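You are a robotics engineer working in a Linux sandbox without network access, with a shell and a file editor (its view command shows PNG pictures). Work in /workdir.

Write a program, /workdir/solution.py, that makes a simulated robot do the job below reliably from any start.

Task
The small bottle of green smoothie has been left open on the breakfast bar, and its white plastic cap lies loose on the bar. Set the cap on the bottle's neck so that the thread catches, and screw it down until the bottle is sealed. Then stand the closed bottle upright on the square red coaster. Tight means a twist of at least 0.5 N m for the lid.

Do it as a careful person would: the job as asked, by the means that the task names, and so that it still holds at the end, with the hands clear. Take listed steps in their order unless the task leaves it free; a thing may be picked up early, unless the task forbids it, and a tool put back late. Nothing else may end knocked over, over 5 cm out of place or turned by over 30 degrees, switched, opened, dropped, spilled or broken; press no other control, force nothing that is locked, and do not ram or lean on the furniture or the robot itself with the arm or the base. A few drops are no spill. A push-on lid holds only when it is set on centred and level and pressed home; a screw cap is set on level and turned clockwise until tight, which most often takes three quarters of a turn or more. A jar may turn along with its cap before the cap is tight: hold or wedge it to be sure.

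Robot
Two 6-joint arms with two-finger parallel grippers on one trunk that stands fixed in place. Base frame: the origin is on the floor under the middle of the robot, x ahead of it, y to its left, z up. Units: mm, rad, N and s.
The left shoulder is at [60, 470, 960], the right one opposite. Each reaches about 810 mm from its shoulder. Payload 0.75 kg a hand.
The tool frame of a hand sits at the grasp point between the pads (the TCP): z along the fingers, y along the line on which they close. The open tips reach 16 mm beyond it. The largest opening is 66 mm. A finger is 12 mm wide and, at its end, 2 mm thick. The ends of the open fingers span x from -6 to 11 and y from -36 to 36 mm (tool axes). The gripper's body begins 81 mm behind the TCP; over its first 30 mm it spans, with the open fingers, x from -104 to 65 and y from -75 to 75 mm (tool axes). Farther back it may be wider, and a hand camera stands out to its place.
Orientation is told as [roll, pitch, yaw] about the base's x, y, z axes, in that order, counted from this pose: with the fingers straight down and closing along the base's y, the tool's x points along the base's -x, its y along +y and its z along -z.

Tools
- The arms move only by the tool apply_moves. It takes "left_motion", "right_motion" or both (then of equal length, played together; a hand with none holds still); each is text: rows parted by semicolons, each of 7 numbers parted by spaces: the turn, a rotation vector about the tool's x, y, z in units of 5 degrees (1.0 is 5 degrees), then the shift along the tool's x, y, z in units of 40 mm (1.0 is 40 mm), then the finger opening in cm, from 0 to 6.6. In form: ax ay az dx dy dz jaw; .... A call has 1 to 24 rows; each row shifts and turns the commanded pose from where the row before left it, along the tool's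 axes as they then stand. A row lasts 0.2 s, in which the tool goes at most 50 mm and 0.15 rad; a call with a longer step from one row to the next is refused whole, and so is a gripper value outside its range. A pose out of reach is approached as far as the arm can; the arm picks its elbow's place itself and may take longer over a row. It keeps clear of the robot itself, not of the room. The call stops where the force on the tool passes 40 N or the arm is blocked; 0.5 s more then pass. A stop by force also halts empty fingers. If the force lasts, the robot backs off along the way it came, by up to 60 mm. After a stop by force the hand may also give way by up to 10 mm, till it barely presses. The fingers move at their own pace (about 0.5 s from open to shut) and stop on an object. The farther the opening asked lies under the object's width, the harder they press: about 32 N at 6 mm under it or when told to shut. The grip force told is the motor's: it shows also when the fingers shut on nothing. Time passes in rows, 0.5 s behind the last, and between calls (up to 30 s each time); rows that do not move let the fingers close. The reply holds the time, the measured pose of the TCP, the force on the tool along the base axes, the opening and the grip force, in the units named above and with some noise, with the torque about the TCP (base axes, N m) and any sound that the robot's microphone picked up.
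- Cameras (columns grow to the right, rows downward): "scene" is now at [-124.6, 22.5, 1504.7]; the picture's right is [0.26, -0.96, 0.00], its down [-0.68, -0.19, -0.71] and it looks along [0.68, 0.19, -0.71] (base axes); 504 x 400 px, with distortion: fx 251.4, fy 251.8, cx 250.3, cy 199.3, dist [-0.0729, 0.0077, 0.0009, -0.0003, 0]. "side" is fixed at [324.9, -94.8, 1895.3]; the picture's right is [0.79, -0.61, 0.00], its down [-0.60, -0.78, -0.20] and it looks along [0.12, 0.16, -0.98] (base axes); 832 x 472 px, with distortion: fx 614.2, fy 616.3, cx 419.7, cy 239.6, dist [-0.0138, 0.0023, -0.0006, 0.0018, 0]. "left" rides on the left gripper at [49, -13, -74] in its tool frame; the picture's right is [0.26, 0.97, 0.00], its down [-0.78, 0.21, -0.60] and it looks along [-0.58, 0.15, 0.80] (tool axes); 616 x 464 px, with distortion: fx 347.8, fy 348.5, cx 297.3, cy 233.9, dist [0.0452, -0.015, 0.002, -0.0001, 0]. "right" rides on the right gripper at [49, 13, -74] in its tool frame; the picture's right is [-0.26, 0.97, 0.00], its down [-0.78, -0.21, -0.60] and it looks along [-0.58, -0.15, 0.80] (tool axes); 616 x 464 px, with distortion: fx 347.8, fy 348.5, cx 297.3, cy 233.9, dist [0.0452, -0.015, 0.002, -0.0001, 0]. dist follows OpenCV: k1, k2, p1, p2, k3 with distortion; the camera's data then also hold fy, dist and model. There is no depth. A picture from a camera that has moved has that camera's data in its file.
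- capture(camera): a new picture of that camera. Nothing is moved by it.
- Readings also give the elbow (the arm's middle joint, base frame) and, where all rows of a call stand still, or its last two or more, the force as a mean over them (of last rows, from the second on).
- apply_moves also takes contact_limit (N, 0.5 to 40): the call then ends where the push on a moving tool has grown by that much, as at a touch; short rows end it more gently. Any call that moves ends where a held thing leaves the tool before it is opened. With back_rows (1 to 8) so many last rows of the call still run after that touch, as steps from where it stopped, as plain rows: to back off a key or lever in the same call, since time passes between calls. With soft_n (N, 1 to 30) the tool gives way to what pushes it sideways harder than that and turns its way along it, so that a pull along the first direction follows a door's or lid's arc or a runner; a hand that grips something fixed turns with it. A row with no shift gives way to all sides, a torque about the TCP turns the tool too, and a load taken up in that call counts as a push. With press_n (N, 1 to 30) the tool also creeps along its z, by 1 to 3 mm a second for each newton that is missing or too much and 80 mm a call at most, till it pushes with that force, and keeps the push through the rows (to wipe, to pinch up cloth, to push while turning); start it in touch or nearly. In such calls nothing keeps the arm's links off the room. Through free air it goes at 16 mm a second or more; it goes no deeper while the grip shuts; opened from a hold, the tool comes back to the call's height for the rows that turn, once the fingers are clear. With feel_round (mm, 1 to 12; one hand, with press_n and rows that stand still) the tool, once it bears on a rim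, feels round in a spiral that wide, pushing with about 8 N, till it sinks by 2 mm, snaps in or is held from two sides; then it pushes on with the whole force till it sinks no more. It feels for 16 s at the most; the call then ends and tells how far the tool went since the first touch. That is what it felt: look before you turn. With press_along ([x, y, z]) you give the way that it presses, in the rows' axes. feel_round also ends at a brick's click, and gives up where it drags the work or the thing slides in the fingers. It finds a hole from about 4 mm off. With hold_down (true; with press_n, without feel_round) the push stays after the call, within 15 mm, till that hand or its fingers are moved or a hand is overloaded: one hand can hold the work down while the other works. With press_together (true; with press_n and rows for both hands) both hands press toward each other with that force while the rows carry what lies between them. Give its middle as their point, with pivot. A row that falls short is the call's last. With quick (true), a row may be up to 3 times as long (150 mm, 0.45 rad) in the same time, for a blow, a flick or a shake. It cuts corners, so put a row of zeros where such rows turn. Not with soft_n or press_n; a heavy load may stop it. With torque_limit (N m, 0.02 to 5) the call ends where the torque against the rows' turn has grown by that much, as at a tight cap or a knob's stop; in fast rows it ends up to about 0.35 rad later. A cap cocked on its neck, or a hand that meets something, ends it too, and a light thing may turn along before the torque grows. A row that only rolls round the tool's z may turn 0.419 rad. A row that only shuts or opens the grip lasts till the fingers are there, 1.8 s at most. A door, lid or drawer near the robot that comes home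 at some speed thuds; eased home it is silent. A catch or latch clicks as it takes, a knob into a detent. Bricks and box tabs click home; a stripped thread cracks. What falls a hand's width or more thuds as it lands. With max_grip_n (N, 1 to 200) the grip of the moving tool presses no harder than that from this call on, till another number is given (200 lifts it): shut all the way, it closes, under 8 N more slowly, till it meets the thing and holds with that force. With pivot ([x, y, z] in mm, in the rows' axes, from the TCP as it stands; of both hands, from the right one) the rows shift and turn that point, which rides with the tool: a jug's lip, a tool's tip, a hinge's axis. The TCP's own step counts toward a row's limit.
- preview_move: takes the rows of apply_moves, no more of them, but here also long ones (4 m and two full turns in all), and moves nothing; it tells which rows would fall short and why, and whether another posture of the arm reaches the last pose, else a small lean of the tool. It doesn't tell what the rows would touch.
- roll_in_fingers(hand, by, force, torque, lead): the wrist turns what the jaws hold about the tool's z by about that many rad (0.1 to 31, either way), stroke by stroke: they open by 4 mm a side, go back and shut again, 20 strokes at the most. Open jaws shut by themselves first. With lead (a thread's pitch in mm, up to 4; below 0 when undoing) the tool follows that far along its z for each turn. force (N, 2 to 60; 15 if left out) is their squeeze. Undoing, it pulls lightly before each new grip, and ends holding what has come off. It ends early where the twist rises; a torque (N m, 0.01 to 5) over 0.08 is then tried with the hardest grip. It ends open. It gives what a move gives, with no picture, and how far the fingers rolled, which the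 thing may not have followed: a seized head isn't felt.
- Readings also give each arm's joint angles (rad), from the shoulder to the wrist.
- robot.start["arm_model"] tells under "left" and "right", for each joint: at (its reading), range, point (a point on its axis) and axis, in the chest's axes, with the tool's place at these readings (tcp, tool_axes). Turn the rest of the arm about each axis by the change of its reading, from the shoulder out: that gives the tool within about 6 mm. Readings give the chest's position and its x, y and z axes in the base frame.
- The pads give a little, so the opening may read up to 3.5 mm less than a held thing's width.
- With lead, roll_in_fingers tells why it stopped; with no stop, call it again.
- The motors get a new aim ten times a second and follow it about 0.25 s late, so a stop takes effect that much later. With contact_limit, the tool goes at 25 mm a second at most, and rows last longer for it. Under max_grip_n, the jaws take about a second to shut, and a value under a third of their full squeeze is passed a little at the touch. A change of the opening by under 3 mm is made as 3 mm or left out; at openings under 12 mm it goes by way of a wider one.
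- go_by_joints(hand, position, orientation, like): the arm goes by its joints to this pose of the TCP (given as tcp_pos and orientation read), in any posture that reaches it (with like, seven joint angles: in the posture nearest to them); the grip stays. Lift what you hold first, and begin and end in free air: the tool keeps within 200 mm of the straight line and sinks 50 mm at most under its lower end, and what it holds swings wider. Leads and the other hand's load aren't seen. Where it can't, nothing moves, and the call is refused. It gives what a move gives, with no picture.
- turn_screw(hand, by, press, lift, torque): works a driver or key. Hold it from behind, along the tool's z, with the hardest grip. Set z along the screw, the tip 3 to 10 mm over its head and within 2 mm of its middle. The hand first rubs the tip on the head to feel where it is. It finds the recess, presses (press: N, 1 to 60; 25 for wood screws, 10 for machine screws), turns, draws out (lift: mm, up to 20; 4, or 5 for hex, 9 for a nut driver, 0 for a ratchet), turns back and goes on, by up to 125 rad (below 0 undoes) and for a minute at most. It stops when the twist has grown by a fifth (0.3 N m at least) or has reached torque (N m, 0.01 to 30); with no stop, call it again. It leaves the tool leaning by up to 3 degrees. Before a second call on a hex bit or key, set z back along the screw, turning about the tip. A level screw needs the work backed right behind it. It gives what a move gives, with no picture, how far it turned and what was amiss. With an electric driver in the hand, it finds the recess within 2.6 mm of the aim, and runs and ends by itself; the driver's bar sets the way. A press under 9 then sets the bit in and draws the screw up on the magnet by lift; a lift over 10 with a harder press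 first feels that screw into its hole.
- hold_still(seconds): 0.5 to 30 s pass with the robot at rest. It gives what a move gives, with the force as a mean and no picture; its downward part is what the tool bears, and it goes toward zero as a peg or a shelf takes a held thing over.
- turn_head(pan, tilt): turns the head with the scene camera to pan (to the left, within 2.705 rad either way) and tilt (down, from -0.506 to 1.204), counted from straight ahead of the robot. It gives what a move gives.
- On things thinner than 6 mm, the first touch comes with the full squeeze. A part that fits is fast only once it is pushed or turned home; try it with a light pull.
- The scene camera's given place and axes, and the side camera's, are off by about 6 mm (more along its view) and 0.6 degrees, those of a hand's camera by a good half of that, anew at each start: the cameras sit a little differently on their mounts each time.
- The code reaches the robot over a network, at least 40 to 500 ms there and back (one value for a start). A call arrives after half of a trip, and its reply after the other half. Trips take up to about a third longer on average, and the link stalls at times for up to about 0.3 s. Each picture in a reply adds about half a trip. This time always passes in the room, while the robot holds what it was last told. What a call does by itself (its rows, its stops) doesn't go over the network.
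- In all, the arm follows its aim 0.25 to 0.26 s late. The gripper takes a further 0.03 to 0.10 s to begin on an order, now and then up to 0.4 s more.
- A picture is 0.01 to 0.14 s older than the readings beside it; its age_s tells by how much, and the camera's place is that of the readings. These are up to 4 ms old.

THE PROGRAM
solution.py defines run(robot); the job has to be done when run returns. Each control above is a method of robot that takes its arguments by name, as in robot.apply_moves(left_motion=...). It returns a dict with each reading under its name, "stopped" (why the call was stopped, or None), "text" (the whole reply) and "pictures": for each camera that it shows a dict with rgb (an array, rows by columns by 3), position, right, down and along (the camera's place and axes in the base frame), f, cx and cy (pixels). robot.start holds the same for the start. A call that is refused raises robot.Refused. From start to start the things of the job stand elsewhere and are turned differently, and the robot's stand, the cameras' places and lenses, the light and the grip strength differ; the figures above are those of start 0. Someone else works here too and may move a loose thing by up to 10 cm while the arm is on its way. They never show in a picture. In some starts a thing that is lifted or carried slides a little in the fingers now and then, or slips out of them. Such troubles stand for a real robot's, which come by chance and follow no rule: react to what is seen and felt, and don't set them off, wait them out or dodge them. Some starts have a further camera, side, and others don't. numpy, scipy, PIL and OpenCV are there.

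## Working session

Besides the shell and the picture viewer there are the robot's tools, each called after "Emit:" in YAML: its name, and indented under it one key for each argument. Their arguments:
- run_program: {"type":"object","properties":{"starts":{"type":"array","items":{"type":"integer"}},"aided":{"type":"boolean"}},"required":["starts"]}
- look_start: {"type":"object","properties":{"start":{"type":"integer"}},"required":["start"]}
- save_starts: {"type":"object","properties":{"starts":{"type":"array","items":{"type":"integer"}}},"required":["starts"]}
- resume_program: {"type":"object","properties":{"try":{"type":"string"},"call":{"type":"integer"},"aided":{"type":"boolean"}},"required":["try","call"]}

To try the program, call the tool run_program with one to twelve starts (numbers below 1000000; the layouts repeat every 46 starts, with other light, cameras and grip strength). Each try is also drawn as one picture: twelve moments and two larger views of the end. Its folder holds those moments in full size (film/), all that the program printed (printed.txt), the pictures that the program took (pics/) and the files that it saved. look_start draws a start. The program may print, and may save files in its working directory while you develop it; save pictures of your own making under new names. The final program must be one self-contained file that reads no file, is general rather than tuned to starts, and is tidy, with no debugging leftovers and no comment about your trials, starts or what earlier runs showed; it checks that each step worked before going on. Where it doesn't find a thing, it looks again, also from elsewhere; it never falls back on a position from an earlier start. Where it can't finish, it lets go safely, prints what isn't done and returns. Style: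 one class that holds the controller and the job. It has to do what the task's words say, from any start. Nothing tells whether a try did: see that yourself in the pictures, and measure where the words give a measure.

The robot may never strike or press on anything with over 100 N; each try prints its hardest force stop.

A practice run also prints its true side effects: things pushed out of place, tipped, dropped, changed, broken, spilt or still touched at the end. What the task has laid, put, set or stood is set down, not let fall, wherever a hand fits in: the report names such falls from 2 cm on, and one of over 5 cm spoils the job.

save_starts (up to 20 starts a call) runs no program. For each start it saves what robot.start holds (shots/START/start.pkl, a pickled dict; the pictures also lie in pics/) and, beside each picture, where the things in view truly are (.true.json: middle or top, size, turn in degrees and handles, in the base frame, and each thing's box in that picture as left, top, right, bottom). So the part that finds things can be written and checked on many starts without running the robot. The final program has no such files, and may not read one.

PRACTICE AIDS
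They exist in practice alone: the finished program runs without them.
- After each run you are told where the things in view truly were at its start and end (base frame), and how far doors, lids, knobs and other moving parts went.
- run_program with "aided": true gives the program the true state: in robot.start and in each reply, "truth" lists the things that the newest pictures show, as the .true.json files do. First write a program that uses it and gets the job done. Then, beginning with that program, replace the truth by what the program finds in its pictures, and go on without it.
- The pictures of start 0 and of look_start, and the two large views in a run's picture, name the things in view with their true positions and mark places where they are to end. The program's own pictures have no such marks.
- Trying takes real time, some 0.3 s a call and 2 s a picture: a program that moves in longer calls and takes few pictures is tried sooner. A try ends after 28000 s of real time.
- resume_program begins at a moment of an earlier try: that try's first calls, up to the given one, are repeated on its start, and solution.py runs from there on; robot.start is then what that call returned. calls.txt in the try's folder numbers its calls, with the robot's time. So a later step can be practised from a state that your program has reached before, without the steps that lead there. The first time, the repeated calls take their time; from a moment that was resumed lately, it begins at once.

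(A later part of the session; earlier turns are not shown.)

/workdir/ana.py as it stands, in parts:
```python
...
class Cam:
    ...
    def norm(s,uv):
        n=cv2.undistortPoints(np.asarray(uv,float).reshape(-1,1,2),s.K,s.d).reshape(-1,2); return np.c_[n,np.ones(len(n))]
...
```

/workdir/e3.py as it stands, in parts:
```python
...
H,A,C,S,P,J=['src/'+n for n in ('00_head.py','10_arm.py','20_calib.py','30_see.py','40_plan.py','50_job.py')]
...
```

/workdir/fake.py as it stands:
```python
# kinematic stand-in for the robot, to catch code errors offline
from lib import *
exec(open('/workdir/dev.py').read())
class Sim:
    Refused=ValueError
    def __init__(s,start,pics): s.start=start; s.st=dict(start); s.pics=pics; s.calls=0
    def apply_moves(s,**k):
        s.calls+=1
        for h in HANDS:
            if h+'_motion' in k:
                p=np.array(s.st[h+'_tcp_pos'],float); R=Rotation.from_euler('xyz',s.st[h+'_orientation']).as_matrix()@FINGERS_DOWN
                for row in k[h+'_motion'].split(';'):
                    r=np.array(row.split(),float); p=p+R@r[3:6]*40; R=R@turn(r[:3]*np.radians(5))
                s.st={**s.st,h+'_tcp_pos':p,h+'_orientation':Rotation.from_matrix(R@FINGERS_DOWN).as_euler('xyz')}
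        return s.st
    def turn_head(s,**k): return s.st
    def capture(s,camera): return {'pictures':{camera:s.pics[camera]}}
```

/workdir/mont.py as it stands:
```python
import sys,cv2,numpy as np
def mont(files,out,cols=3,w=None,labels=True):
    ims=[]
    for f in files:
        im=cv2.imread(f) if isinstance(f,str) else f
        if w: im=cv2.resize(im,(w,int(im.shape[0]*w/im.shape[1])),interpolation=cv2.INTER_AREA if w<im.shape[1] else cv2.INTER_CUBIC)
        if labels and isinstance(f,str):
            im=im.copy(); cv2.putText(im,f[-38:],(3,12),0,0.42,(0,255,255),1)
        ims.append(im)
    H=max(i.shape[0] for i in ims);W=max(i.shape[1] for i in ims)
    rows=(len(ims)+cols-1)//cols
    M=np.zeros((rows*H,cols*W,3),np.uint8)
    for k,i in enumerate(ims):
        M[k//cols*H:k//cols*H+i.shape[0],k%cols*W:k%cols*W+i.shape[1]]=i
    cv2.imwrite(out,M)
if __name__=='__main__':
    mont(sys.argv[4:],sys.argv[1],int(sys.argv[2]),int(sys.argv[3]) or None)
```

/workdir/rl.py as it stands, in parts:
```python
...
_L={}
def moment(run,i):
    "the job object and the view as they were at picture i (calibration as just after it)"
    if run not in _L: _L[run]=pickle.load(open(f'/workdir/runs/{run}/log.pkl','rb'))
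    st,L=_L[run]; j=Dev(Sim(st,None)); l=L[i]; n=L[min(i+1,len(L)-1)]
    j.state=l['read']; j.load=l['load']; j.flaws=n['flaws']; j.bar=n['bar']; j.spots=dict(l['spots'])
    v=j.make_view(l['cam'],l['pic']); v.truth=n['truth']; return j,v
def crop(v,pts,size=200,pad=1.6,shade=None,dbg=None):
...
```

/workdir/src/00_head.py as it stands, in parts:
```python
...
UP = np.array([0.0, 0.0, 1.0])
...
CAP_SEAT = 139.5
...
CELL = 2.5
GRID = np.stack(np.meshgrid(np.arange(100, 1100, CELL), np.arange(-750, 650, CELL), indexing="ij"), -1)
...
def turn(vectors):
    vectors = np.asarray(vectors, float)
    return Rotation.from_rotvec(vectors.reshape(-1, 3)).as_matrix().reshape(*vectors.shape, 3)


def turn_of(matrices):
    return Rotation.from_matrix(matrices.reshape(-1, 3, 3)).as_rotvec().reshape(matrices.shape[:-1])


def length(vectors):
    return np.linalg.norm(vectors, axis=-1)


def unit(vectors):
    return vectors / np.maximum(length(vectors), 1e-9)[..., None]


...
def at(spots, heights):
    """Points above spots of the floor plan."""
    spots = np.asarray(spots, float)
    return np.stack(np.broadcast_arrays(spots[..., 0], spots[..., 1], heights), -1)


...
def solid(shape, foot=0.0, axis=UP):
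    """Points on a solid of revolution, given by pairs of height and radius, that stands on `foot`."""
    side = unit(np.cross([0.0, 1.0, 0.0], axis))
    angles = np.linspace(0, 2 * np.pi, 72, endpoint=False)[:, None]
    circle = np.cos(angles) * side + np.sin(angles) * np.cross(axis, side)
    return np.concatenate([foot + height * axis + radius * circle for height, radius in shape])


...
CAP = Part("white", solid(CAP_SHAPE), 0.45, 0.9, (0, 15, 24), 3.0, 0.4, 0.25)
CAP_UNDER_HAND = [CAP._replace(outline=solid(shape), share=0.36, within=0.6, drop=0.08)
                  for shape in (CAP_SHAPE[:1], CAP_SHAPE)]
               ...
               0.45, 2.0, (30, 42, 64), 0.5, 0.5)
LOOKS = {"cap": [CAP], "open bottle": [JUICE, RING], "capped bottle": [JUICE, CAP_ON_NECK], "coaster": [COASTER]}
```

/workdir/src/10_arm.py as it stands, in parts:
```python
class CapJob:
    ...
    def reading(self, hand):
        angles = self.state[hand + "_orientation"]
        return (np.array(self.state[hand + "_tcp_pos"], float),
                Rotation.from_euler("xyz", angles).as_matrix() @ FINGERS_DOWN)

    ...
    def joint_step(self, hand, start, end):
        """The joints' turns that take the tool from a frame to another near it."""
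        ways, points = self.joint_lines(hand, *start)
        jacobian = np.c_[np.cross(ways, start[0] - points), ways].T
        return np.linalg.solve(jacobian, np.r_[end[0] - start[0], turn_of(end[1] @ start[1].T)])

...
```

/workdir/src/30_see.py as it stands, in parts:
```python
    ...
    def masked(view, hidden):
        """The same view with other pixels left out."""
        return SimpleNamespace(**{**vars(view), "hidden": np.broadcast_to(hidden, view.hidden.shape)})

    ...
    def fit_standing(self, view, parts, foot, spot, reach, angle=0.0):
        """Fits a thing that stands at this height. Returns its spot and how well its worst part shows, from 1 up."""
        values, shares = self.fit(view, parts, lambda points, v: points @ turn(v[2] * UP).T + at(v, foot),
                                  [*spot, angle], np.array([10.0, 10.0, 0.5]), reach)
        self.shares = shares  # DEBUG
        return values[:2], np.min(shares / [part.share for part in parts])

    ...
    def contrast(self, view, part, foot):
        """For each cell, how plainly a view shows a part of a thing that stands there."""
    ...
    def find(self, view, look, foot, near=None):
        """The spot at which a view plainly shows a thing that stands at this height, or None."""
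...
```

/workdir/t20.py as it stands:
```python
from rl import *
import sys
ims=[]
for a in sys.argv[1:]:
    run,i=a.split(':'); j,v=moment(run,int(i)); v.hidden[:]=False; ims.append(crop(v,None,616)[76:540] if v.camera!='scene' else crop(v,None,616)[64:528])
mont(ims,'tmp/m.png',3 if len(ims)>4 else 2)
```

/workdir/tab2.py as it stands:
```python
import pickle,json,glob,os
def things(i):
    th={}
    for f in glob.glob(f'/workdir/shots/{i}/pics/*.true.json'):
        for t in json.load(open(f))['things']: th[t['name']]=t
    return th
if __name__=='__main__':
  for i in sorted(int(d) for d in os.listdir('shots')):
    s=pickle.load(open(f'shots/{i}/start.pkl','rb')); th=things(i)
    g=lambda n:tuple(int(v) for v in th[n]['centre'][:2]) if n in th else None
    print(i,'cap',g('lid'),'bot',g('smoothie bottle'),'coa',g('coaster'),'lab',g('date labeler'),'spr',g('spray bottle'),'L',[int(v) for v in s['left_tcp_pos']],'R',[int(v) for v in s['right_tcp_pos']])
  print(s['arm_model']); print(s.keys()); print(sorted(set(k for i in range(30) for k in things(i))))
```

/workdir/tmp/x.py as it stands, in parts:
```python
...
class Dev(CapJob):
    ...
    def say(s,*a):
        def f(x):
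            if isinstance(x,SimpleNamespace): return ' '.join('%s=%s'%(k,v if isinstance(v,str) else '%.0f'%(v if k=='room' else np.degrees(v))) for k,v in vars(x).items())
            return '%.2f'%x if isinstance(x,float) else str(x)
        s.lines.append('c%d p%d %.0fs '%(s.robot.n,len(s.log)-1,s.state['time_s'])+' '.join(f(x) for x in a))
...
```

```bash
cd /workdir && cat > t37.py <<'E'
from rl import *
import sys
run,h,a0,a1=sys.argv[1],sys.argv[2],int(sys.argv[3]),int(sys.argv[4])
st=pickle.load(open(f'runs/{run}/log.pkl','rb'))[0]; j=Dev(Sim(st,None)); C=pickle.load(open(f'runs/{run}/calls.pkl','rb'))
for n,k,a,o in C:
    if k!='apply_moves' or h+'_motion' not in a: continue
    j.state=o; p,A=j.command[h]
    for r in a[h+'_motion'].split(';'):
        r=np.array(r.split(),float); p=p+A@r[3:6]*40; A=A@turn(r[:3]*np.radians(5))
    j.command[h]=p,A; rd=j.reading(h)
    if a0<=n<=a1: print(n,len(a[h+'_motion'].split(';')),o[h+'_opening'],(p-rd[0]).round(1),turn_of(A@rd[1].T).round(3)*100,(j.joint_step(h,rd,(p,A))*100).round(1),o[h+'_moment'],'OOR' if 'out of reach' in o['text'] else '')
E
python3 t37.py 023_start20 left 210 262 | head -40; echo; python3 t37.py 022_start12 left 230 270 | head -20
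```

```text
210 4 39.2 [ 1.5 -1.2  2. ] [-1.5  0.2 -0.7] [ 0.6 -0.  -0.6 -1.  -0.4  1.2] [-0.33, -0.13, 0.1] 
211 4 39.2 [ 1.4 -1.2  2.1] [-1.5  0.2 -2.6] [ 0.6 -0.1 -0.6 -1.1 -0.4  3.1] [-0.28, -0.11, 0.33] 
212 3 39.2 [ 1.3 -1.2  2.1] [-1.5  0.2 -3.4] [ 0.6 -0.1 -0.6 -1.1 -0.5  3.8] [-0.24, -0.07, 0.4] 
213 3 39.2 [ 1.3 -1.2  2.2] [-1.5  0.2 -4.3] [ 0.6 -0.1 -0.6 -1.1 -0.4  4.7] [-0.23, -0.03, 0.57] 
214 3 39.2 [ 1.2 -1.2  2.2] [-1.6  0.2 -4.9] [ 0.6 -0.1 -0.6 -1.1 -0.5  5.3] [-0.17, -0.02, 0.67] 
215 3 39.2 [ 1.3 -0.7  2. ] [-1.4  0.1 -5. ] [ 0.6 -0.2 -0.4 -0.8 -0.5  5.4] [-0.48, -0.29, 0.78] 
216 4 66.0 [ 1.3 -0.6  1.9] [-1.4  0.  -5.3] [ 0.6 -0.2 -0.3 -0.8 -0.5  5.7] [-0.17, -0.28, 0.03] OOR
217 4 66.0 [ 1.6 -1.4  1.2] [-0.5  0.8 -4.8] [ 0.6  0.9 -1.7 -1.   0.9  5.2] [-0.27, -0.29, 0.01] 
218 4 66.0 [ 1.8 -1.8  1.9] [-0.4  0.6 -5.5] [ 0.5  1.2 -2.3 -0.8  1.2  5.8] [-0.33, -0.12, 0.0] 
227 10 66.0 [ 5.5 -8.6  2.2] [-1.7 -0.6 -5.6] [ 0.4  3.  -4.8 -2.6  0.4  5.5] [0.33, 0.25, 0.05] 
229 8 66.0 [1.  5.3 8. ] [-2.3 -0.8 -5.2] [ 2.4 -2.6  0.6 -2.8 -0.6  7.5] [0.3, 0.33, -0.04] 
231 14 66.0 [0.4 0.6 3.2] [-0.7  0.4 -5.1] [ 0.5 -3.8  3.8  4.2 -3.9 -0.5] [0.02, 0.45, -0.18] 
232 5 66.0 [0.9 3.4 6.9] [-2.6  0.8 -6.1] [ 0.9 -6.4  5.4  5.4 -5.  -1.6] [0.01, -0.21, 0.36] 
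233 3 66.0 [1.8 3.7 6.3] [-2.9  1.2 -5.3] [ 1.3 -6.1  4.9  5.  -4.9 -1.9] [0.04, -0.15, 0.21] 
234 3 66.0 [1.9 3.6 6.2] [-2.8  1.  -5.4] [ 1.4 -6.   4.9  5.1 -4.9 -1.8] [0.03, 0.01, -0.01] 
235 3 66.0 [ 1.8  2.7 -2.8] [ 0.5  0.8 -5.4] [ 1.4 -3.   4.8  5.  -5.  -1.4] [0.01, -0.29, 0.07] 
236 3 66.0 [1.8 3.1 7.4] [-2.4  0.9 -5.9] [ 1.4 -6.4  4.9  5.4 -5.1 -0.9] [0.01, 0.36, -0.2] 
237 3 66.0 [1.9 3.1 7.8] [-2.4  0.9 -5.8] [ 1.4 -6.5  4.9  5.4 -5.1 -0.9] [0.01, 0.32, -0.15] 
239 4 66.0 [ 1.1 -0.1  0.7] [-0.5  0.5 -6. ] [ 1.3 -3.4  4.1  5.6 -5.1 -1.3] [-0.04, -0.2, 0.36] 
240 3 66.0 [ 0.9 -1.3  1.1] [-0.9  1.3 -5.8] [ 1.4 -3.5  3.5  5.1 -5.6 -1.1] [-0.03, -0.19, 0.36] 
241 4 66.0 [ 1.5 -1.3  0.7] [-0.6  0.9 -5.8] [ 1.7 -3.2  3.4  5.6 -5.5 -1.3] [-0.06, -0.11, 0.28] 
242 3 66.0 [ 0.7  2.6 -2.8] [ 0.3  1.3 -5.3] [ 1.5 -3.1  4.6  4.9 -5.2 -1.6] [-0.02, -0.37, 0.21] 
243 3 66.0 [-1.1  1.  -1.9] [ 0.   1.1 -5.9] [ 0.9 -3.1  4.4  5.1 -5.1 -1.7] [-0.04, -0.3, 0.17] 
244 3 66.0 [ 0.1 -2.3  2.1] [-1.7  0.8 -5.4] [ 1.2 -3.   2.9  5.2 -4.8 -2.1] [0.05, -0.12, 0.15] 
245 3 66.0 [ 1.8 -1.   1.9] [-1.6  0.8 -4.7] [ 1.7 -3.   2.9  5.  -4.6 -2. ] [-0.05, -0.38, 0.17] 
246 3 66.0 [ 2.1 -0.7  1.6] [-1.5  0.8 -4.8] [ 1.8 -2.9  3.1  5.2 -4.7 -2. ] [-0.03, -0.35, 0.14] 
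248 4 66.0 [ 2.1 -2.4  0.3] [-0.6  0.6 -6.2] [ 2.  -2.7  3.3  6.3 -5.7 -1.6] [-0.06, -0.17, 0.37] 
249 4 66.0 [ 2.  -2.7  0.3] [-0.4  0.9 -6.1] [ 2.  -2.7  3.   6.  -5.8 -1.3] [-0.05, -0.2, 0.39] 
250 4 66.0 [ 2.3 -2.6  0.3] [-0.6  0.7 -5.9] [ 2.2 -2.4  2.9  6.2 -5.7 -1.8] [-0.02, -0.24, 0.34] 
251 4 66.0 [ 2.2 -3.1  1. ] [-1.   0.4 -5.8] [ 2.1 -2.3  2.7  6.5 -5.4 -2.3] [0.01, -0.24, 0.34] 
252 4 66.0 [ 1.6 -3.1  0.1] [-0.6  0.6 -5.4] [ 1.9 -1.9  2.3  5.9 -5.1 -2. ] [-0.05, -0.23, 0.36] 
253 3 66.0 [ 0.8 -4.   1.2] [-0.5  0.7 -5.8] [ 1.7 -2.2  2.2  5.8 -5.4 -1.5] [-0.04, 0.07, 0.05] 
254 3 66.0 [ 2.2 -1.8 14.2] [-4.   0.2 -5.1] [ 2.1 -5.7  2.2  5.5 -5.2 -1.5] [0.01, 0.25, -0.01] 
255 3 66.0 [ 1.7 -1.9 14.1] [-4.   0.  -5.3] [ 2.  -5.7  2.3  5.7 -5.2 -1.7] [-0.04, 0.01, -0.01] 
256 3 66.0 [ 0.1 -3.  13.1] [-4.2  0.1 -5.9] [ 1.5 -5.5  2.5  6.  -5.3 -2.3] [0.0, -0.22, 0.04] 
257 3 66.0 [ 1.2  0.8 -2. ] [ 0.4  0.8 -5.8] [ 2.1 -2.5  4.   6.4 -5.4 -2.1] [0.06, 0.17, -0.3] 
258 4 54.8 [ 1.3  0.7 -2. ] [ 0.3  0.9 -5.8] [ 2.1 -2.6  4.   6.4 -5.6 -2.1] [-0.07, 0.15, -0.03] 
260 4 54.0 [ 1.3 -1.8 14.1] [-4.  -0.4 -5. ] [ 1.7 -5.4  2.1  5.2 -4.8 -1.5] [0.02, 0.01, -0.15] 
262 3 54.0 [ 1.9  0.2 -4.4] [ 1.5  0.6 -4.6] [ 1.9 -1.2  3.   4.8 -4.6 -0.9] [-0.02, 0.5, -0.22] 

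230 3 39.8 [ 0.4 -4.6 -1. ] [-0.2  0.8 -2.9] [-0.4  1.8 -2.4 -0.6  1.   2.4] [-0.44, -0.22, 0.45] 
231 3 39.8 [ 0.3 -4.5 -1. ] [-0.1  0.8 -3.5] [-0.4  1.8 -2.4 -0.6  1.1  3. ] [-0.25, -0.14, 0.59] 
232 3 39.8 [ 0.3 -4.5 -1. ] [-0.1  0.7 -4.2] [-0.5  1.7 -2.3 -0.5  1.   3.6] [-0.42, -0.32, 0.69] 
233 3 39.8 [ 0.2 -4.3 -0.7] [-0.2  0.8 -5.2] [-0.4  1.6 -2.3 -0.6  1.   4.7] [-0.34, -0.16, 0.82] 
234 4 65.5 [ 0.1 -4.2 -0.5] [-0.1  0.8 -5. ] [-0.4  1.7 -2.4 -0.5  1.2  4.5] [0.26, 0.26, 0.06] OOR
235 4 65.5 [ 1.4 -5.4  1.5] [ 0.4  1.4 -4.6] [-0.3  3.2 -5.4 -0.6  3.4  4.2] [-0.31, -0.28, -0.06] 
236 4 65.5 [ 2.2 -4.  -0.5] [ 0.4  1.5 -5.9] [ 0.   3.1 -4.7 -0.7  2.8  5.7] [-0.3, -0.21, -0.01] 
244 17 65.5 [19.5  2.7  5.3] [ 2.5  0.1 -5.2] [-7.5  5.7 -5.2  2.5 -1.6 -1.2] [0.22, -0.24, 0.08] 
```

```bash
cd /workdir && grep -v " twist \| down " runs/023_start20/say.txt | sed -n '/c216 /,$p' | cut -c1-170; echo; cat runs/023_start20/printed.txt | head
```

```text
c216 p43 342s grip left 6.60 66.00 0.00 [ 305.07  125.51 1072.5 ]
c218 p43 345s settle left True 1 [-0.32  0.42 -0.52] [-0.2  0.   0.9] [-9.2, 12.7, -9.0]
c219 p43 347s grip right 6.60 66.00 0.00 [306.64 127.37 980.38]
c225 p43 355s settle right True 1 [ 0.08 -0.09  1.37] [ 0.2 -0.2  0. ] [1.3, 19.5, -6.7]
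c226 p43 361s travel right lack 0 [ 220. -540. 1160.] err [-4. -3. -2.]
c227 p43 364s travel left lack 0 [ 443.  160. 1113.] err [-1.  9. -0.]
c228 p44 364s note left coaster [580.07  31.1 ] capped err [2.07 0.1 ]
c228 p44 364s carry [580.07  31.1 ] room=18 hand=left take=-15 put=-15
c229 p44 367s travel left lack 0 [ 281.  159. 1115.] err [-3. -9.  4.]
c230 p45 367s note left bottle [304.04 127.5 ] capped err [1.04 1.5 ]
c231 p45 372s travel left lack 0 [227. 148. 982.] err [ 5.  1. -6.]
c237 p45 380s settle left False 6 [ 0.57  2.58 -0.28] [-0.1  0.1  1. ] [0.6, -8.0, -6.1]
c238 p46 380s side [-1.89 -1.1 ] 1.61
c246 p46 390s settle left False 6 [-0.01  1.75 -0.4 ] [-0.1  0.3  0.6] [-1.9, 8.8, 0.5]
c247 p47 390s side [-0.79 -1.55] 1.64
c257 p47 403s settle left False 6 [-0.86  3.12 -2.16] [-0.2  0.5  1.2] [2.3, -1.4, 5.6]
c258 p47 405s grip left 0.00 54.80 31.40 [302.76 129.09 979.93]
c261 p49 407s slide 14.00 0.78 T [ 0.  0. -3.] t0 b0 t0
c261 p49 407s SETBACK the bottle slides in the fingers
c266 p49 414s grip left 6.60 66.00 0.20 [304.88 139.09 996.72]
c272 p49 422s settle left True 1 [1.47 1.85 1.67] [-0.4 -0.2  1. ] [0.2, -13.8, -7.0]
c273 p49 426s travel left lack 0 [ 220.  540. 1160.] err [-34.   1.  -5.]
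c274 p50 426s note scene bottle [306.87 129.92] capped err [-5.13 -7.08]
c274 p50 426s note scene coaster [581.75  31.78] capped err [3.75 0.78]
c274 p50 426s note scene bottle [306.87 129.92] capped err [-5.13 -7.08]
c274 p50 426s map shift [ -6.63 -14.15   0.  ] bar 914.1
c275 p50 433s travel left lack 0 [ 401.  160. 1119.] err [ -2. -15. -11.]
c276 p51 433s note left coaster [581.14  30.52] capped err [ 3.14 -0.48]
c276 p51 433s carry [581.14  30.52] room=18 hand=left take=-15 put=-15
c277 p51 436s travel left lack 2 [ 268.  185. 1120.] err [ -6. -11.   2.]
c278 p52 436s note left bottle [312.44 137.96] capped err [0.44 0.96]
c279 p52 441s travel left lack 1 [235. 159. 982.] err [ 6.  5. -8.]
c285 p52 449s settle left False 6 [ 0.86  3.44 -0.62] [-0.   0.1  1.3] [0.5, -12.7, -7.7]
c286 p53 449s side [-1.65 -1.16] 1.57
c294 p53 459s settle left False 6 [ 0.58  5.84 -3.04] [0.3 0.3 1.2] [-0.2, -4.4, 4.0]
c295 p54 459s side [-0.59 -1.53] 1.60
c305 p54 472s settle left False 6 [ 0.22  6.15 -1.88] [-0.3  0.5  1.5] [2.7, -12.7, -6.8]
c306 p54 474s grip left 0.00 54.50 30.80 [312.54 142.73 980.62]
c309 p56 476s slide 0.00 0.99 T [ 0.  2. -3.] t1 b13 t1
c311 p57 477s slide 0.00 0.98 T [ 1.  2. -2.] t2 b16 t2
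c313 p58 478s slide 0.00 0.94 T [ 1.  2. -3.] t2 b18 t2
c315 p59 480s slide -0.50 0.95 T [ 1.  1. -3.] t2 b18 t2
c317 p60 482s slide 0.00 0.95 T [ 1.  2. -3.] t2 b17 t2
c319 p61 484s slide 0.00 0.98 T [ 1.  1. -3.] t1 b19 t1
c321 p62 486s slide 0.00 0.98 T [ 1.  2. -3.] t2 b17 t2
c323 p63 487s slide 0.50 0.94 T [ 1.  1. -3.] t1 b19 t1
c325 p64 489s slide 0.00 0.97 T [ 1.  2. -2.] t2 b18 t2
c327 p65 491s slide 0.00 0.96 T [ 1.  2. -3.] t2 b17 t2
c329 p66 492s slide 0.00 0.97 T [ 1.  2. -3.] t1 b16 t1
c331 p67 494s slide -0.50 0.95 T [ 0.  1. -3.] t1 b19 t1
c333 p68 496s slide 0.00 0.93 T [ 0.  1. -3.] t1 b18 t1
c335 p69 498s slide -0.50 0.95 T [ 0.  1. -3.] t1 b18 t1
c337 p70 499s slide -0.50 0.92 T [ 0.  1. -3.] t1 b20 t1
c339 p71 501s slide 0.00 0.92 T [ 0.  0. -3.] t1 b20 t1
c341 p72 502s slide 0.00 0.94 T [-1.  1. -3.] t1 b19 t1
c343 p73 504s slide -0.50 0.93 T [-1.  1. -3.] t1 b20 t1
c354 p73 518s grip left 6.60 66.00 0.00 [581.15  31.93 984.82]
c360 p73 527s settle left True 1 [0.09 1.63 1.51] [-0.2 -0.2  0.4] [12.5, -16.0, -5.6]
c361 p73 532s travel left lack 0 [ 220.  540. 1160.] err [-26.   5.   4.]
c362 p74 532s note scene bottle [596.21  28.41] capped err [5.21 0.41]
c362 p74 532s note scene coaster [580.27  32.32] capped err [2.27 1.32]
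c362 p74 532s note scene bottle [586.63  27.92] capped err [-4.37 -0.08]
c362 p74 532s map shift [ -6.63 -14.15   0.  ] bar 914.3

Setback: the bottle slides in the fingers.
The bottle is sealed and stands on the coaster.
t 532
```

```bash
cd /workdir && grep -v " twist \| down " runs/023_start24/say.txt | grep -B12 -A14 SETBACK | cut -c1-170; echo;  grep -v " twist \| down " runs/023_start26/say.txt | grep -B14 -A10 "isn't seen" | cut -c1-170
```

```text
c159 p39 245s settle left True 1 [-0.1  -2.16 -0.08] [ 0.2 -0.2  0.4] [11.5, -15.5, 6.7]
c160 p40 245s over cap [-1.53  1.21] 1.83
c163 p40 250s settle left True 1 [ 0.16  0.09 -0.14] [-0.1 -0.1 -0.3] [13.6, -16.9, 8.5]
c164 p40 252s grip left 0.00 38.90 31.40 [ 308.77  141.62 1073.08]
c176 p40 269s grip left 6.60 65.80 0.00 [ 307.31  142.74 1074.53]
c179 p40 280s settle left True 3 [-0.89 -1.64 -0.33] [-0.1 -0.2 -0.1] [-10.7, 15.1, -11.3]
c180 p41 280s over cap [-0.87  2.14] 1.09
c182 p41 284s settle left True 2 [ 0.78 -0.08 -0.2 ] [-0.2  0.2  0. ] [12.5, -16.4, 8.1]
c183 p41 286s grip left 0.00 39.10 32.30 [ 308.63  143.57 1072.79]
c195 p41 303s grip left 6.60 66.10 0.10 [ 307.74  143.89 1074.6 ]
c198 p41 314s settle left True 3 [ 1.34 -1.54  0.66] [-0.1 -0.1 -0.2] [-11.2, 13.9, -11.6]
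c199 p42 314s over cap [0.29 0.31] 1.00
c199 p42 314s SETBACK the cap isn't under the fingers
c200 p42 317s grip left 6.60 66.10 0.00 [ 309.28  141.74 1074.06]
c201 p42 318s settle left True 1 [-1.03 -0.88 -0.52] [0.2 0.1 0.2] [13.7, -16.1, 7.0]
c202 p42 320s grip right 6.60 65.80 0.20 [308.03 139.1  988.66]
c208 p42 328s settle right True 1 [-0.48  0.68  1.74] [ 0.1  0.  -0.2] [0.9, 23.0, -6.2]
c209 p42 332s travel left lack 3 [ 220.  540. 1160.] err [-3.  4. -3.]
c211 p42 339s travel right lack 0 [ 220. -540. 1160.] err [-3.  3.  5.]
c212 p43 339s note scene bottle [302.67 133.91] capped err [-2.33 -7.09]
c212 p43 339s note scene coaster [528.1  267.82] capped err [ 2.1  -8.18]
c212 p43 339s note scene bottle [302.67 133.91] capped err [-2.33 -7.09]
c212 p43 339s map shift [1.8  2.69 0.  ] bar 914.9
c212 p43 339s turn room=11 hand=left hold=22 start=68
c213 p43 347s travel right lack 0 [ 260.    0. 1162.] err [-4.  2. -1.]
c214 p44 347s note right bottle [305.77 136.81] capped err [ 0.77 -4.19]
c215 p44 351s travel right lack 0 [232. 106. 983.] err [ 4. -2. -6.]

c171 p49 266s neck [-0.05  0.12] [0.91 0.9 ] off [-0.26 -1.   22.79] T [ 0. -1. 23.] t1 b0 t0
c172 p49 270s settle right True 1 [ 0.81 -0.01 -0.52] [-0.1  0.   0.2] [-0.4, 0.5, 5.8]
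c185 p49 286s grip right 6.60 66.10 0.00 [ 384.29 -198.3  1073.07]
c188 p49 291s settle right True 1 [ 0.21 -1.28  0.72] [-0.3 -0.1 -0.5] [-10.9, -10.4, -11.1]
c189 p49 292s travel right lack 0 [ 349. -226. 1142.] err [-1. -0.  2.]
c190 p50 292s note right bottle [ 388.91 -192.75] capped err [-0.09  5.25]
c190 p50 292s turn room=9 hand=right hold=-82 start=142
c191 p50 298s travel right lack 0 [ 220. -540. 1160.] err [-0. -2. -1.]
c192 p50 302s travel left lack 0 [ 256.   71. 1167.] err [-3. -4. -4.]
c193 p51 302s note left bottle NOT SEEN capped 
c194 p51 306s travel left lack 0 [ 252.  -23. 1169.] err [-1.  1. -3.]
c195 p52 306s note left bottle NOT SEEN capped 
c196 p52 310s travel left lack 0 [ 325.    6. 1174.] err [1. 1. 2.]
c197 p53 310s note left bottle NOT SEEN capped 
c197 p53 310s SETBACK the bottle isn't seen at its place
c198 p53 317s travel left lack 0 [ 220.  540. 1160.] err [1. 0. 4.]
c199 p54 317s note scene bottle NOT SEEN capped 
c199 p54 317s note scene coaster [ 628.62 -108.65] capped err [-6.38  5.35]
c199 p54 317s map shift [-23.47  15.03   0.  ] bar 915.4
c200 p54 324s travel right lack 0 [ 322. -238. 1113.] err [-3.  4.  1.]
c201 p55 324s note right bottle [ 389.15 -192.67] capped err [0.15 5.33]
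c201 p55 324s note right bottle [ 389.15 -192.67] capped err [0.15 5.33]
c202 p55 329s travel right lack 0 [ 220. -540. 1160.] err [ 0. -2. -1.]
c202 p55 329s map shift [-23.47  15.03   0.  ] bar 915.4
c202 p55 329s turn room=9 hand=right hold=-82 start=142
```

```bash
cd /workdir && python3 t20.py 023_start24:40 023_start24:42 023_start26:51 023_start26:52 023_start26:53 023_start26:54; cat > t38.py <<'E'
from rl import *
for p in (51,52,53,54):
    j,v=moment('023_start26',p); j.capped=True
    r=j.find(v,'capped bottle',j.bar,j.spots.get('bottle')); print(p,r,j.spots.get('bottle'),[(np.round(a,2),s,round(q,2)) for a,_,s,q in j.tried])
    sp=np.array([389,-192.7]) 
    print('  contrasts',[ndimage.maximum_filter(j.contrast(v,part,j.bar),5)[tuple(np.round((sp-GRID[0,0])/CELL).astype(int))].round(2) for part in LOOKS['capped bottle']], j.fit_standing(v,LOOKS['capped bottle'],j.bar,sp,4.0),j.shares)
E
python3 t38.py
```

```text
51 None [ 388.91 -192.75] []
  contrasts [np.float32(0.52), np.float32(-0.0)] (array([ 390.42, -195.16]), np.float64(1.6666666666666667)) [1. 1.]
52 None [ 388.91 -192.75] []
  contrasts [np.float32(0.6), np.float32(-0.0)] (array([ 390.36, -193.63]), np.float64(1.625)) [1.   0.97]
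53 None [ 388.91 -192.75] []
  contrasts [np.float32(0.62), np.float32(-0.0)] (array([ 388.7 , -193.24]), np.float64(1.5)) [0.97 0.9 ]
54 None [ 388.91 -192.75] [(array([0.55, 0.19], dtype=float32), array([ 404.14, -206.27]), np.float64(0.96))]
  contrasts [np.float32(0.82), np.float32(-0.12)] (array([ 402.56, -205.38]), np.float64(1.0833333333333335)) [1.   0.65]
```

View /workdir/tmp/m.png

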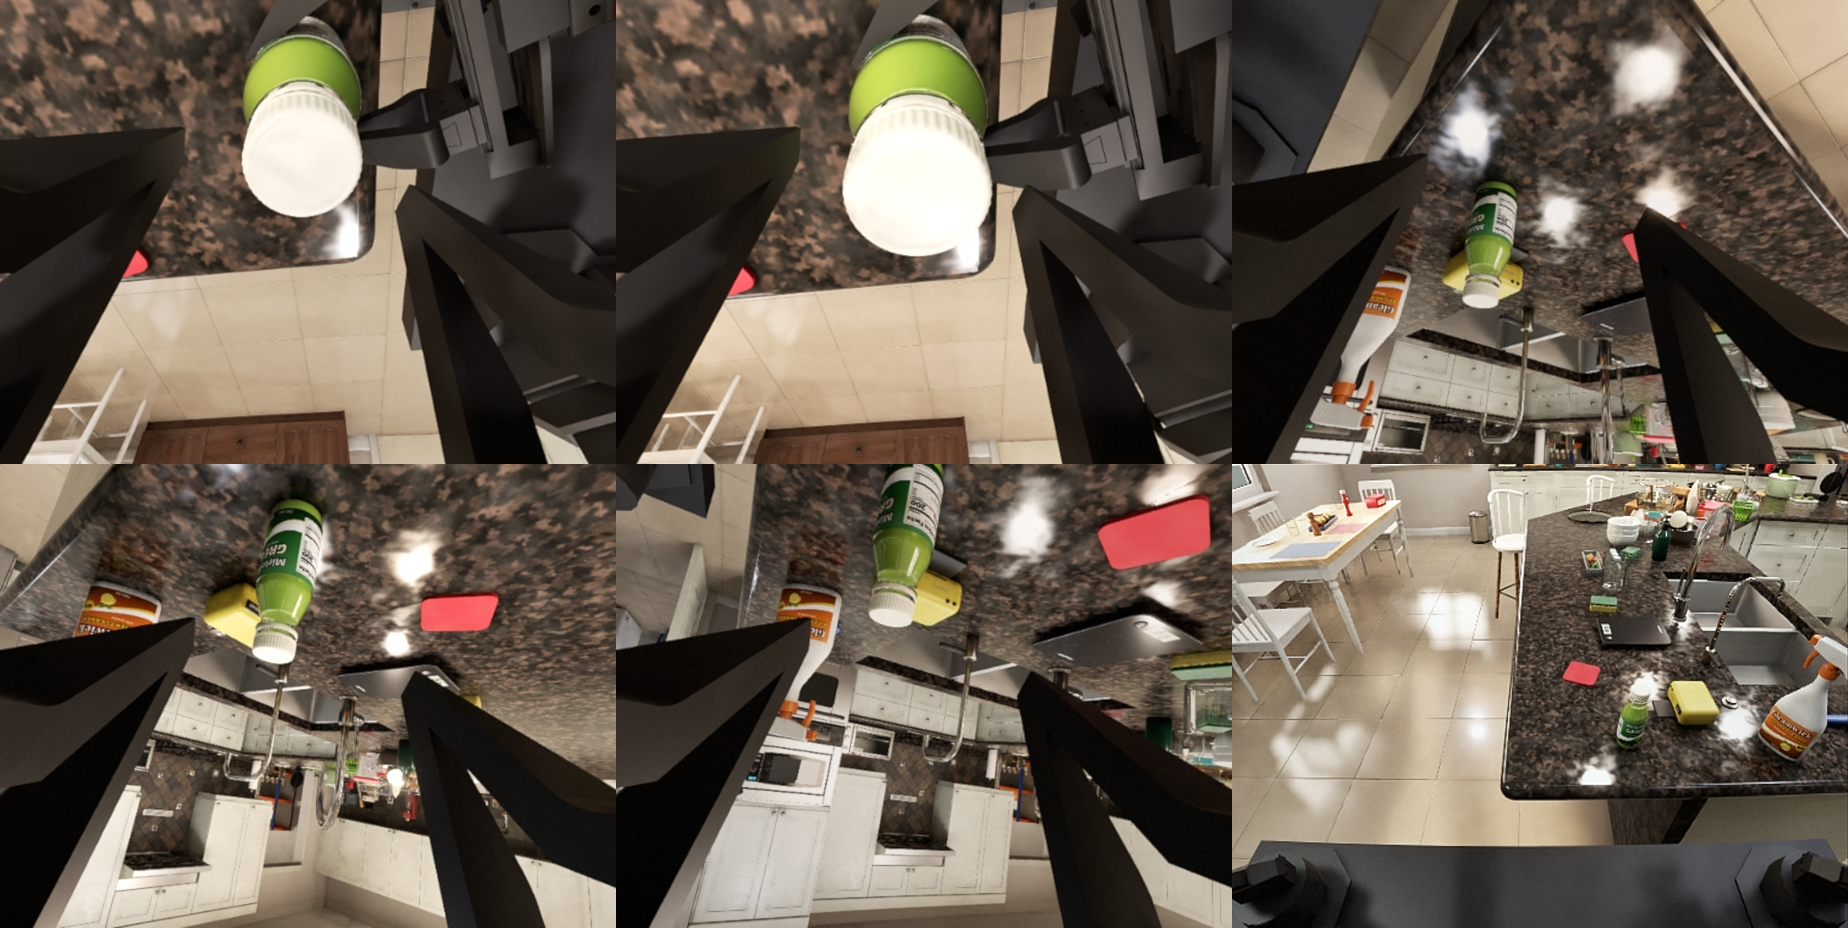

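```bash
cd /workdir && cat > t39.py <<'E'
from rl import *
ims=[]
for run,p in (('023_start24',40),('023_start24',41),('023_start24',42),('023_start27',None),('023_start26',None)):
    if p is None:
        p=int([l for l in open(f'runs/{run}/say.txt') if 'over cap' in l][-1].split()[1][1:])
    j,v=moment(run,p); v=j.masked(v,False); foot=j.bar+CAP_SEAT-1; spot=j.spots['bottle']
    r=j.fit_standing(v,CAP_UNDER_HAND,foot,spot,6.0); print(p,r,j.shares)
    ims.append(crop(v,solid([(0,22),(15,22)],at(r[0],foot)),500,1.25,dbg=v.dbg))
mont(ims,'tmp/m.png',3)
E
python3 t39.py
```

```text
40 (array([308.34, 140.67]), np.float64(1.8055555555555556)) [0.65 0.77]
41 (array([306.94, 139.75]), np.float64(0.46296296296296297)) [0.17 0.53]
42 (array([307.17, 139.74]), np.float64(0.4398148148148148)) [0.16 0.47]
37 (array([310.7 , 118.78]), np.float64(1.527777777777778)) [0.55 0.68]
62 (array([ 383.23, -193.08]), np.float64(1.7361111111111112)) [0.62 0.76]
```

View /workdir/tmp/m.png

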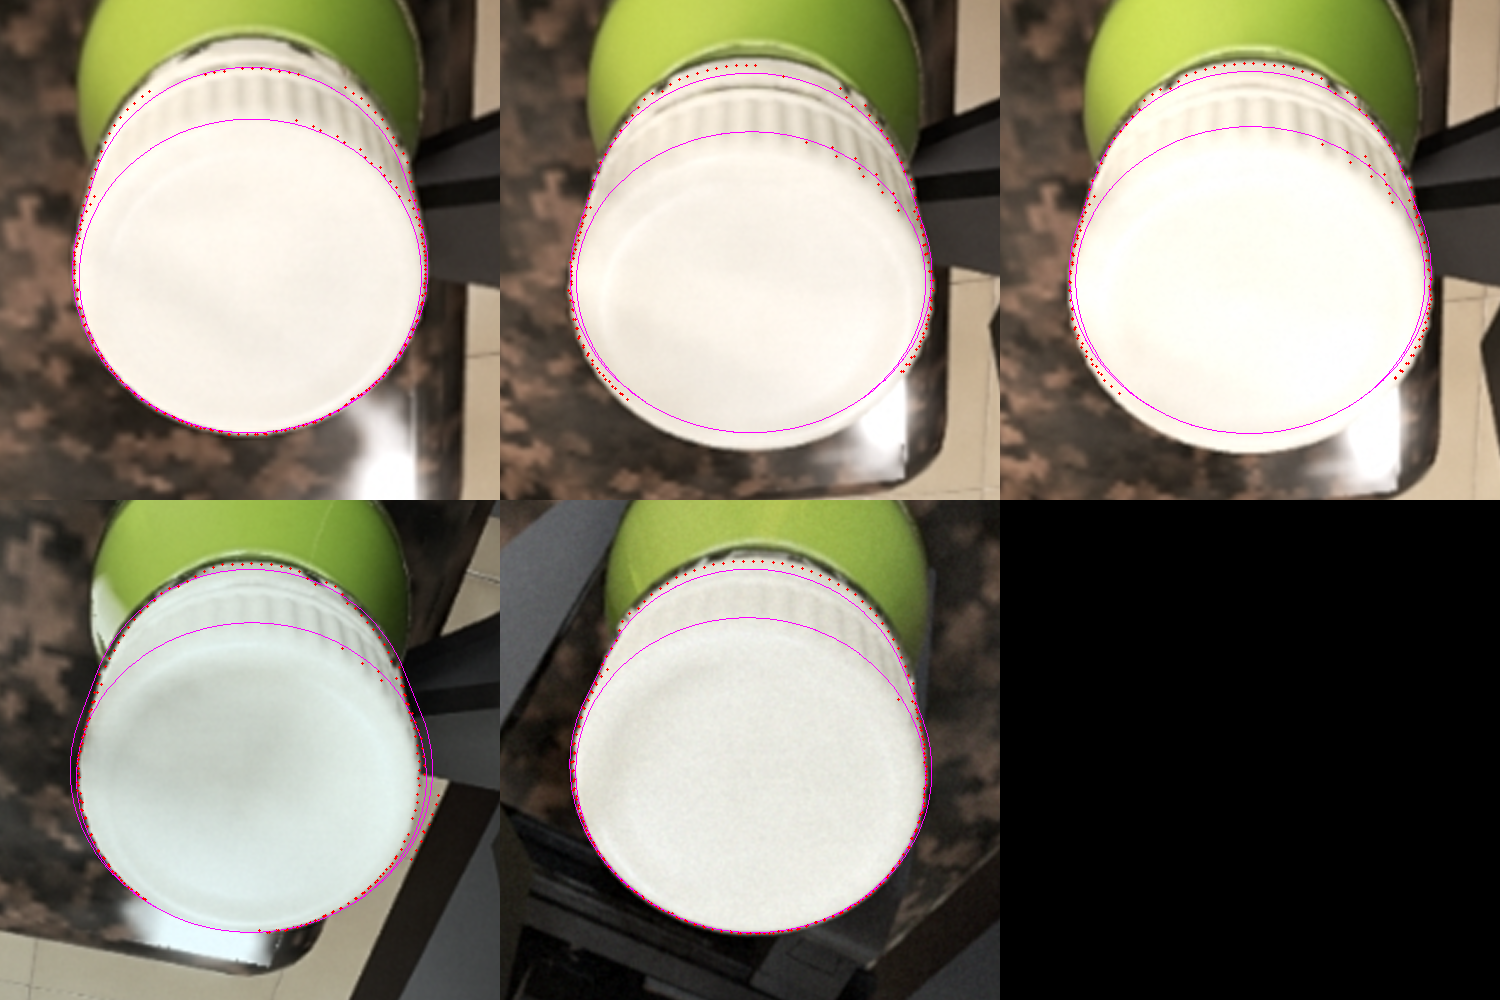

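```bash
cd /workdir && cat > t40.py <<'E'
from rl import *
import glob,rl
cases=[]
for f in sorted(glob.glob('runs/02[0-3]_start*/say.txt')):
    run=f.split('/')[1]; on=False
    for l in open(f):
        if ' turn room' in l: on=True
        if 'over cap' in l and on:
            p=int(l.split()[1][1:]); j,v=moment(run,p); v=j.masked(v,False); vars(v).pop('truth'); v.rgb=v.rgb.astype(np.uint8)
            cases.append((run,p,v,j.bar,j.spots['bottle']))
    rl._L.clear()
pickle.dump(cases,open('tmp/onneck.pkl','wb')); print(len(cases))
E
python3 t40.py
cat > t41.py <<'E'
from rl import *
import sys
cases=pickle.load(open('tmp/onneck.pkl','rb')); j,_=moment('023_start25',49)
def part(shape,**k): return CAP._replace(outline=solid(shape),share=0.36,within=0.6,drop=0.08)._replace(**k)
V={'A':CAP_UNDER_HAND,'B':[CAP_UNDER_HAND[0],part([(15,19.3),(13.7,20.2),(-7,20.0)])],'C':[CAP_UNDER_HAND[0]],
   'D':[part([(15,19.0),(13.7,19.9)]),part([(15,19.0),(13.7,19.9),(-6,19.8)])],'E':[part([(15,19.0),(13.7,19.9)])]}
rng=np.random.default_rng(0); out={k:[] for k in V}
for run,p,v,bar,spot in cases:
    v.rgb=v.rgb.astype(np.float32); foot=bar+CAP_SEAT-1; spot=spot+rng.normal(0,2,2); ahead=unit(spot-v.place[:2])
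    for k,parts in V.items():
        s,q=max((j.fit_standing(v,parts,foot,spot+st*ahead,6.0) for st in (0,-5,5)),key=lambda f:f[1]); out[k].append((*s,q,s@ahead))
    v.rgb=None
out={k:np.array(o) for k,o in out.items()}; med=np.median(np.array([o[:,:2] for o in out.values()]),axis=0)
for k,o in out.items():
    d=length(o[:,:2]-med); print(k,'q',np.percentile(o[:,2],[0,3,10,50]),'d',np.percentile(d,[50,90,97,100]),[(cases[i][0],cases[i][1],round(d[i],1),round(o[i,2],2)) for i in np.argsort(-d)[:3]])
E
python3 t41.py
```

```text
96
A q [0.49 1.35 1.53 1.83] d [0.11 0.31 0.38 0.98] [('023_start24', 42, np.float64(1.0), np.float64(0.51)), ('023_start27', 37, np.float64(0.4), np.float64(1.55)), ('020_start6', 60, np.float64(0.4), np.float64(2.11))]
B q [0.35 1.32 1.49 1.85] d [0.1  0.27 0.31 0.78] [('023_start24', 41, np.float64(0.8), np.float64(0.44)), ('022_start3', 42, np.float64(0.4), np.float64(1.83)), ('023_start18', 38, np.float64(0.3), np.float64(1.81))]
C q [1.09 1.39 1.49 1.83] d [0.06 0.3  6.25 7.68] [('020_start3', 44, np.float64(7.7), np.float64(1.46)), ('023_start24', 42, np.float64(7.3), np.float64(1.09)), ('022_start8', 33, np.float64(7.2), np.float64(1.55))]
D q [0.65 0.99 1.44 1.78] d [0.09 0.25 1.28 2.65] [('023_start24', 42, np.float64(2.6), np.float64(1.13)), ('023_start26', 60, np.float64(1.5), np.float64(0.95)), ('023_start26', 61, np.float64(1.4), np.float64(0.79))]
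E q [1.09 1.43 1.57 1.85] d [0.36 0.58 1.   6.99] [('020_start3', 44, np.float64(7.0), np.float64(1.44)), ('023_start24', 41, np.float64(2.6), np.float64(1.09)), ('023_start24', 42, np.float64(2.6), np.float64(1.37))]
```

```bash
cd /workdir && cat > t42.py <<'E'
from rl import *
import sys
cases=pickle.load(open('tmp/onneck.pkl','rb')); j,_=moment('023_start25',49)
def part(shape,**k): return CAP._replace(outline=solid(shape),share=0.36,within=0.6,drop=0.08)._replace(**k)
V={'A':CAP_UNDER_HAND,'A8':[p._replace(within=.8) for p in CAP_UNDER_HAND],'A10':[p._replace(within=1.0) for p in CAP_UNDER_HAND]}
rng=np.random.default_rng(0); out={k:[] for k in V}; fp={k:[] for k in V}
for run,p,v,bar,spot in cases:
    v.rgb=v.rgb.astype(np.float32); foot=bar+CAP_SEAT-1; spot=spot+rng.normal(0,2,2); ahead=unit(spot-v.place[:2]); a=rng.uniform(-.4,.4)
    for k,parts in V.items():
        s,q=max((j.fit_standing(v,parts,foot,spot+st*ahead,6.0) for st in (0,-5,5)),key=lambda f:f[1]); out[k].append((*s,q,s@ahead))
        if p%2:
            far=spot-50*(turn(a*UP)[:2,:2]@ahead)
            fp[k].append(max((j.fit_standing(v,parts,foot,far+st*ahead,6.0) for st in (0,-5,5)),key=lambda f:f[1])[1])
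    v.rgb=None
out={k:np.array(o) for k,o in out.items()}; med=np.median(np.array([o[:,:2] for o in out.values()]),axis=0)
for k,o in out.items():
    d=length(o[:,:2]-med); print(k,'q',np.percentile(o[:,2],[0,1,3,10,50]),'d',np.percentile(d,[50,90,97,100]),'fp',np.percentile(fp[k],[50,90,97,100]))
E
python3 t42.py
```

```text
A q [0.46 0.62 1.35 1.53 1.83] d [0.04 0.09 0.12 2.85] fp [0.46 0.72 0.93 1.85]
A8 q [0.65 1.11 1.41 1.59 1.88] d [0.   0.01 0.03 0.17] fp [0.61 0.81 0.95 1.15]
A10 q [0.86 1.32 1.4  1.64 1.9 ] d [0.06 0.11 0.16 0.47] fp [0.68 0.93 1.07 1.11]
```

```bash
cd /workdir && cat t32.py; cat ed.py; python3 - <<'E'
import pickle,glob,numpy as np
for f in sorted(glob.glob('runs/02[23]_start*/log.pkl')):
    st,L=pickle.load(open(f,'rb')); t0={x['name']:x for x in st['truth']}
    C=pickle.load(open(f.replace('log','calls'),'rb')); first={}; out=[]
    grip=min(n for n,k,a,o in C if 'max_grip_n' in a)
    for n,k,a,o in C:
        for x in o.get('truth') or []:
            if 'centre' not in x: continue
            p=np.array(x['centre']); q=first.setdefault(x['name'],np.array(t0.get(x['name'],x)['centre']))
            if np.linalg.norm(p-q)>3 and (n<grip or x['name'] not in('lid','smoothie bottle')): out.append((n,x['name'],(p-q).tolist())); first[x['name']]=p
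    print(f.split('/')[1],len(t0),out[:4])
E
```

```text
import sys,glob,pickle,re,numpy as np
for d in sorted(sum([glob.glob('runs/%s_*'%a) for a in sys.argv[1:]],[])):
    C=pickle.load(open(d+'/calls.pkl','rb')); last={}; out=[]
    for c in C:
        shut=min(c[3].get(h+'_opening',66) for h in ('left','right'))<60
        for x in c[3].get('truth') or []:
            p=np.array(x['centre']); n=x['name']
            if n in last and np.linalg.norm(p-last[n][0])>8 and (n not in('lid','smoothie bottle') or not any(min(k[3].get(h+'_opening',66) for h in ('left','right'))<60 for k in C[last[n][1]-1:c[0]])): out.append((c[0],n,last[n][0],p))
            last[n]=p,c[0]
    L=open(d+'/say.txt').read().splitlines()
    print(d,out,[l.split(' ',3)[3][8:] for l in L if 'in hand' in l][:1],[l.split()[4] for l in L if ' tilt ' in l][:3], sorted(set(l.split()[4] for l in L if ' slide ' in l),key=float)[-3:])
def sub(path,a,b):
    path='/workdir/'+path
    s=open(path).read(); assert s.count(a)==1,(path,a,s.count(a)); open(path,'w').write(s.replace(a,b))
def cut(path,a,b,new):
    path='/workdir/'+path
    s=open(path).read(); i=s.index(a); k=len(s) if b is None else s.index(b,i); open(path,'w').write(s[:i]+new+s[k:])
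022_start1 10 []
022_start10 8 []
022_start11 9 []
022_start12 8 []
022_start13 8 []
022_start14 10 []
022_start15 8 []
022_start16 7 []
022_start23 8 []
022_start3 8 []
022_start8 8 []
022_start9 5 []
023_start17 10 []
023_start18 9 []
023_start19 8 []
023_start20 8 []
023_start21 8 []
023_start22 9 []
023_start24 8 []
023_start25 8 []
023_start26 8 []
023_start27 10 []
023_start28 8 []
023_start29 8 []
```

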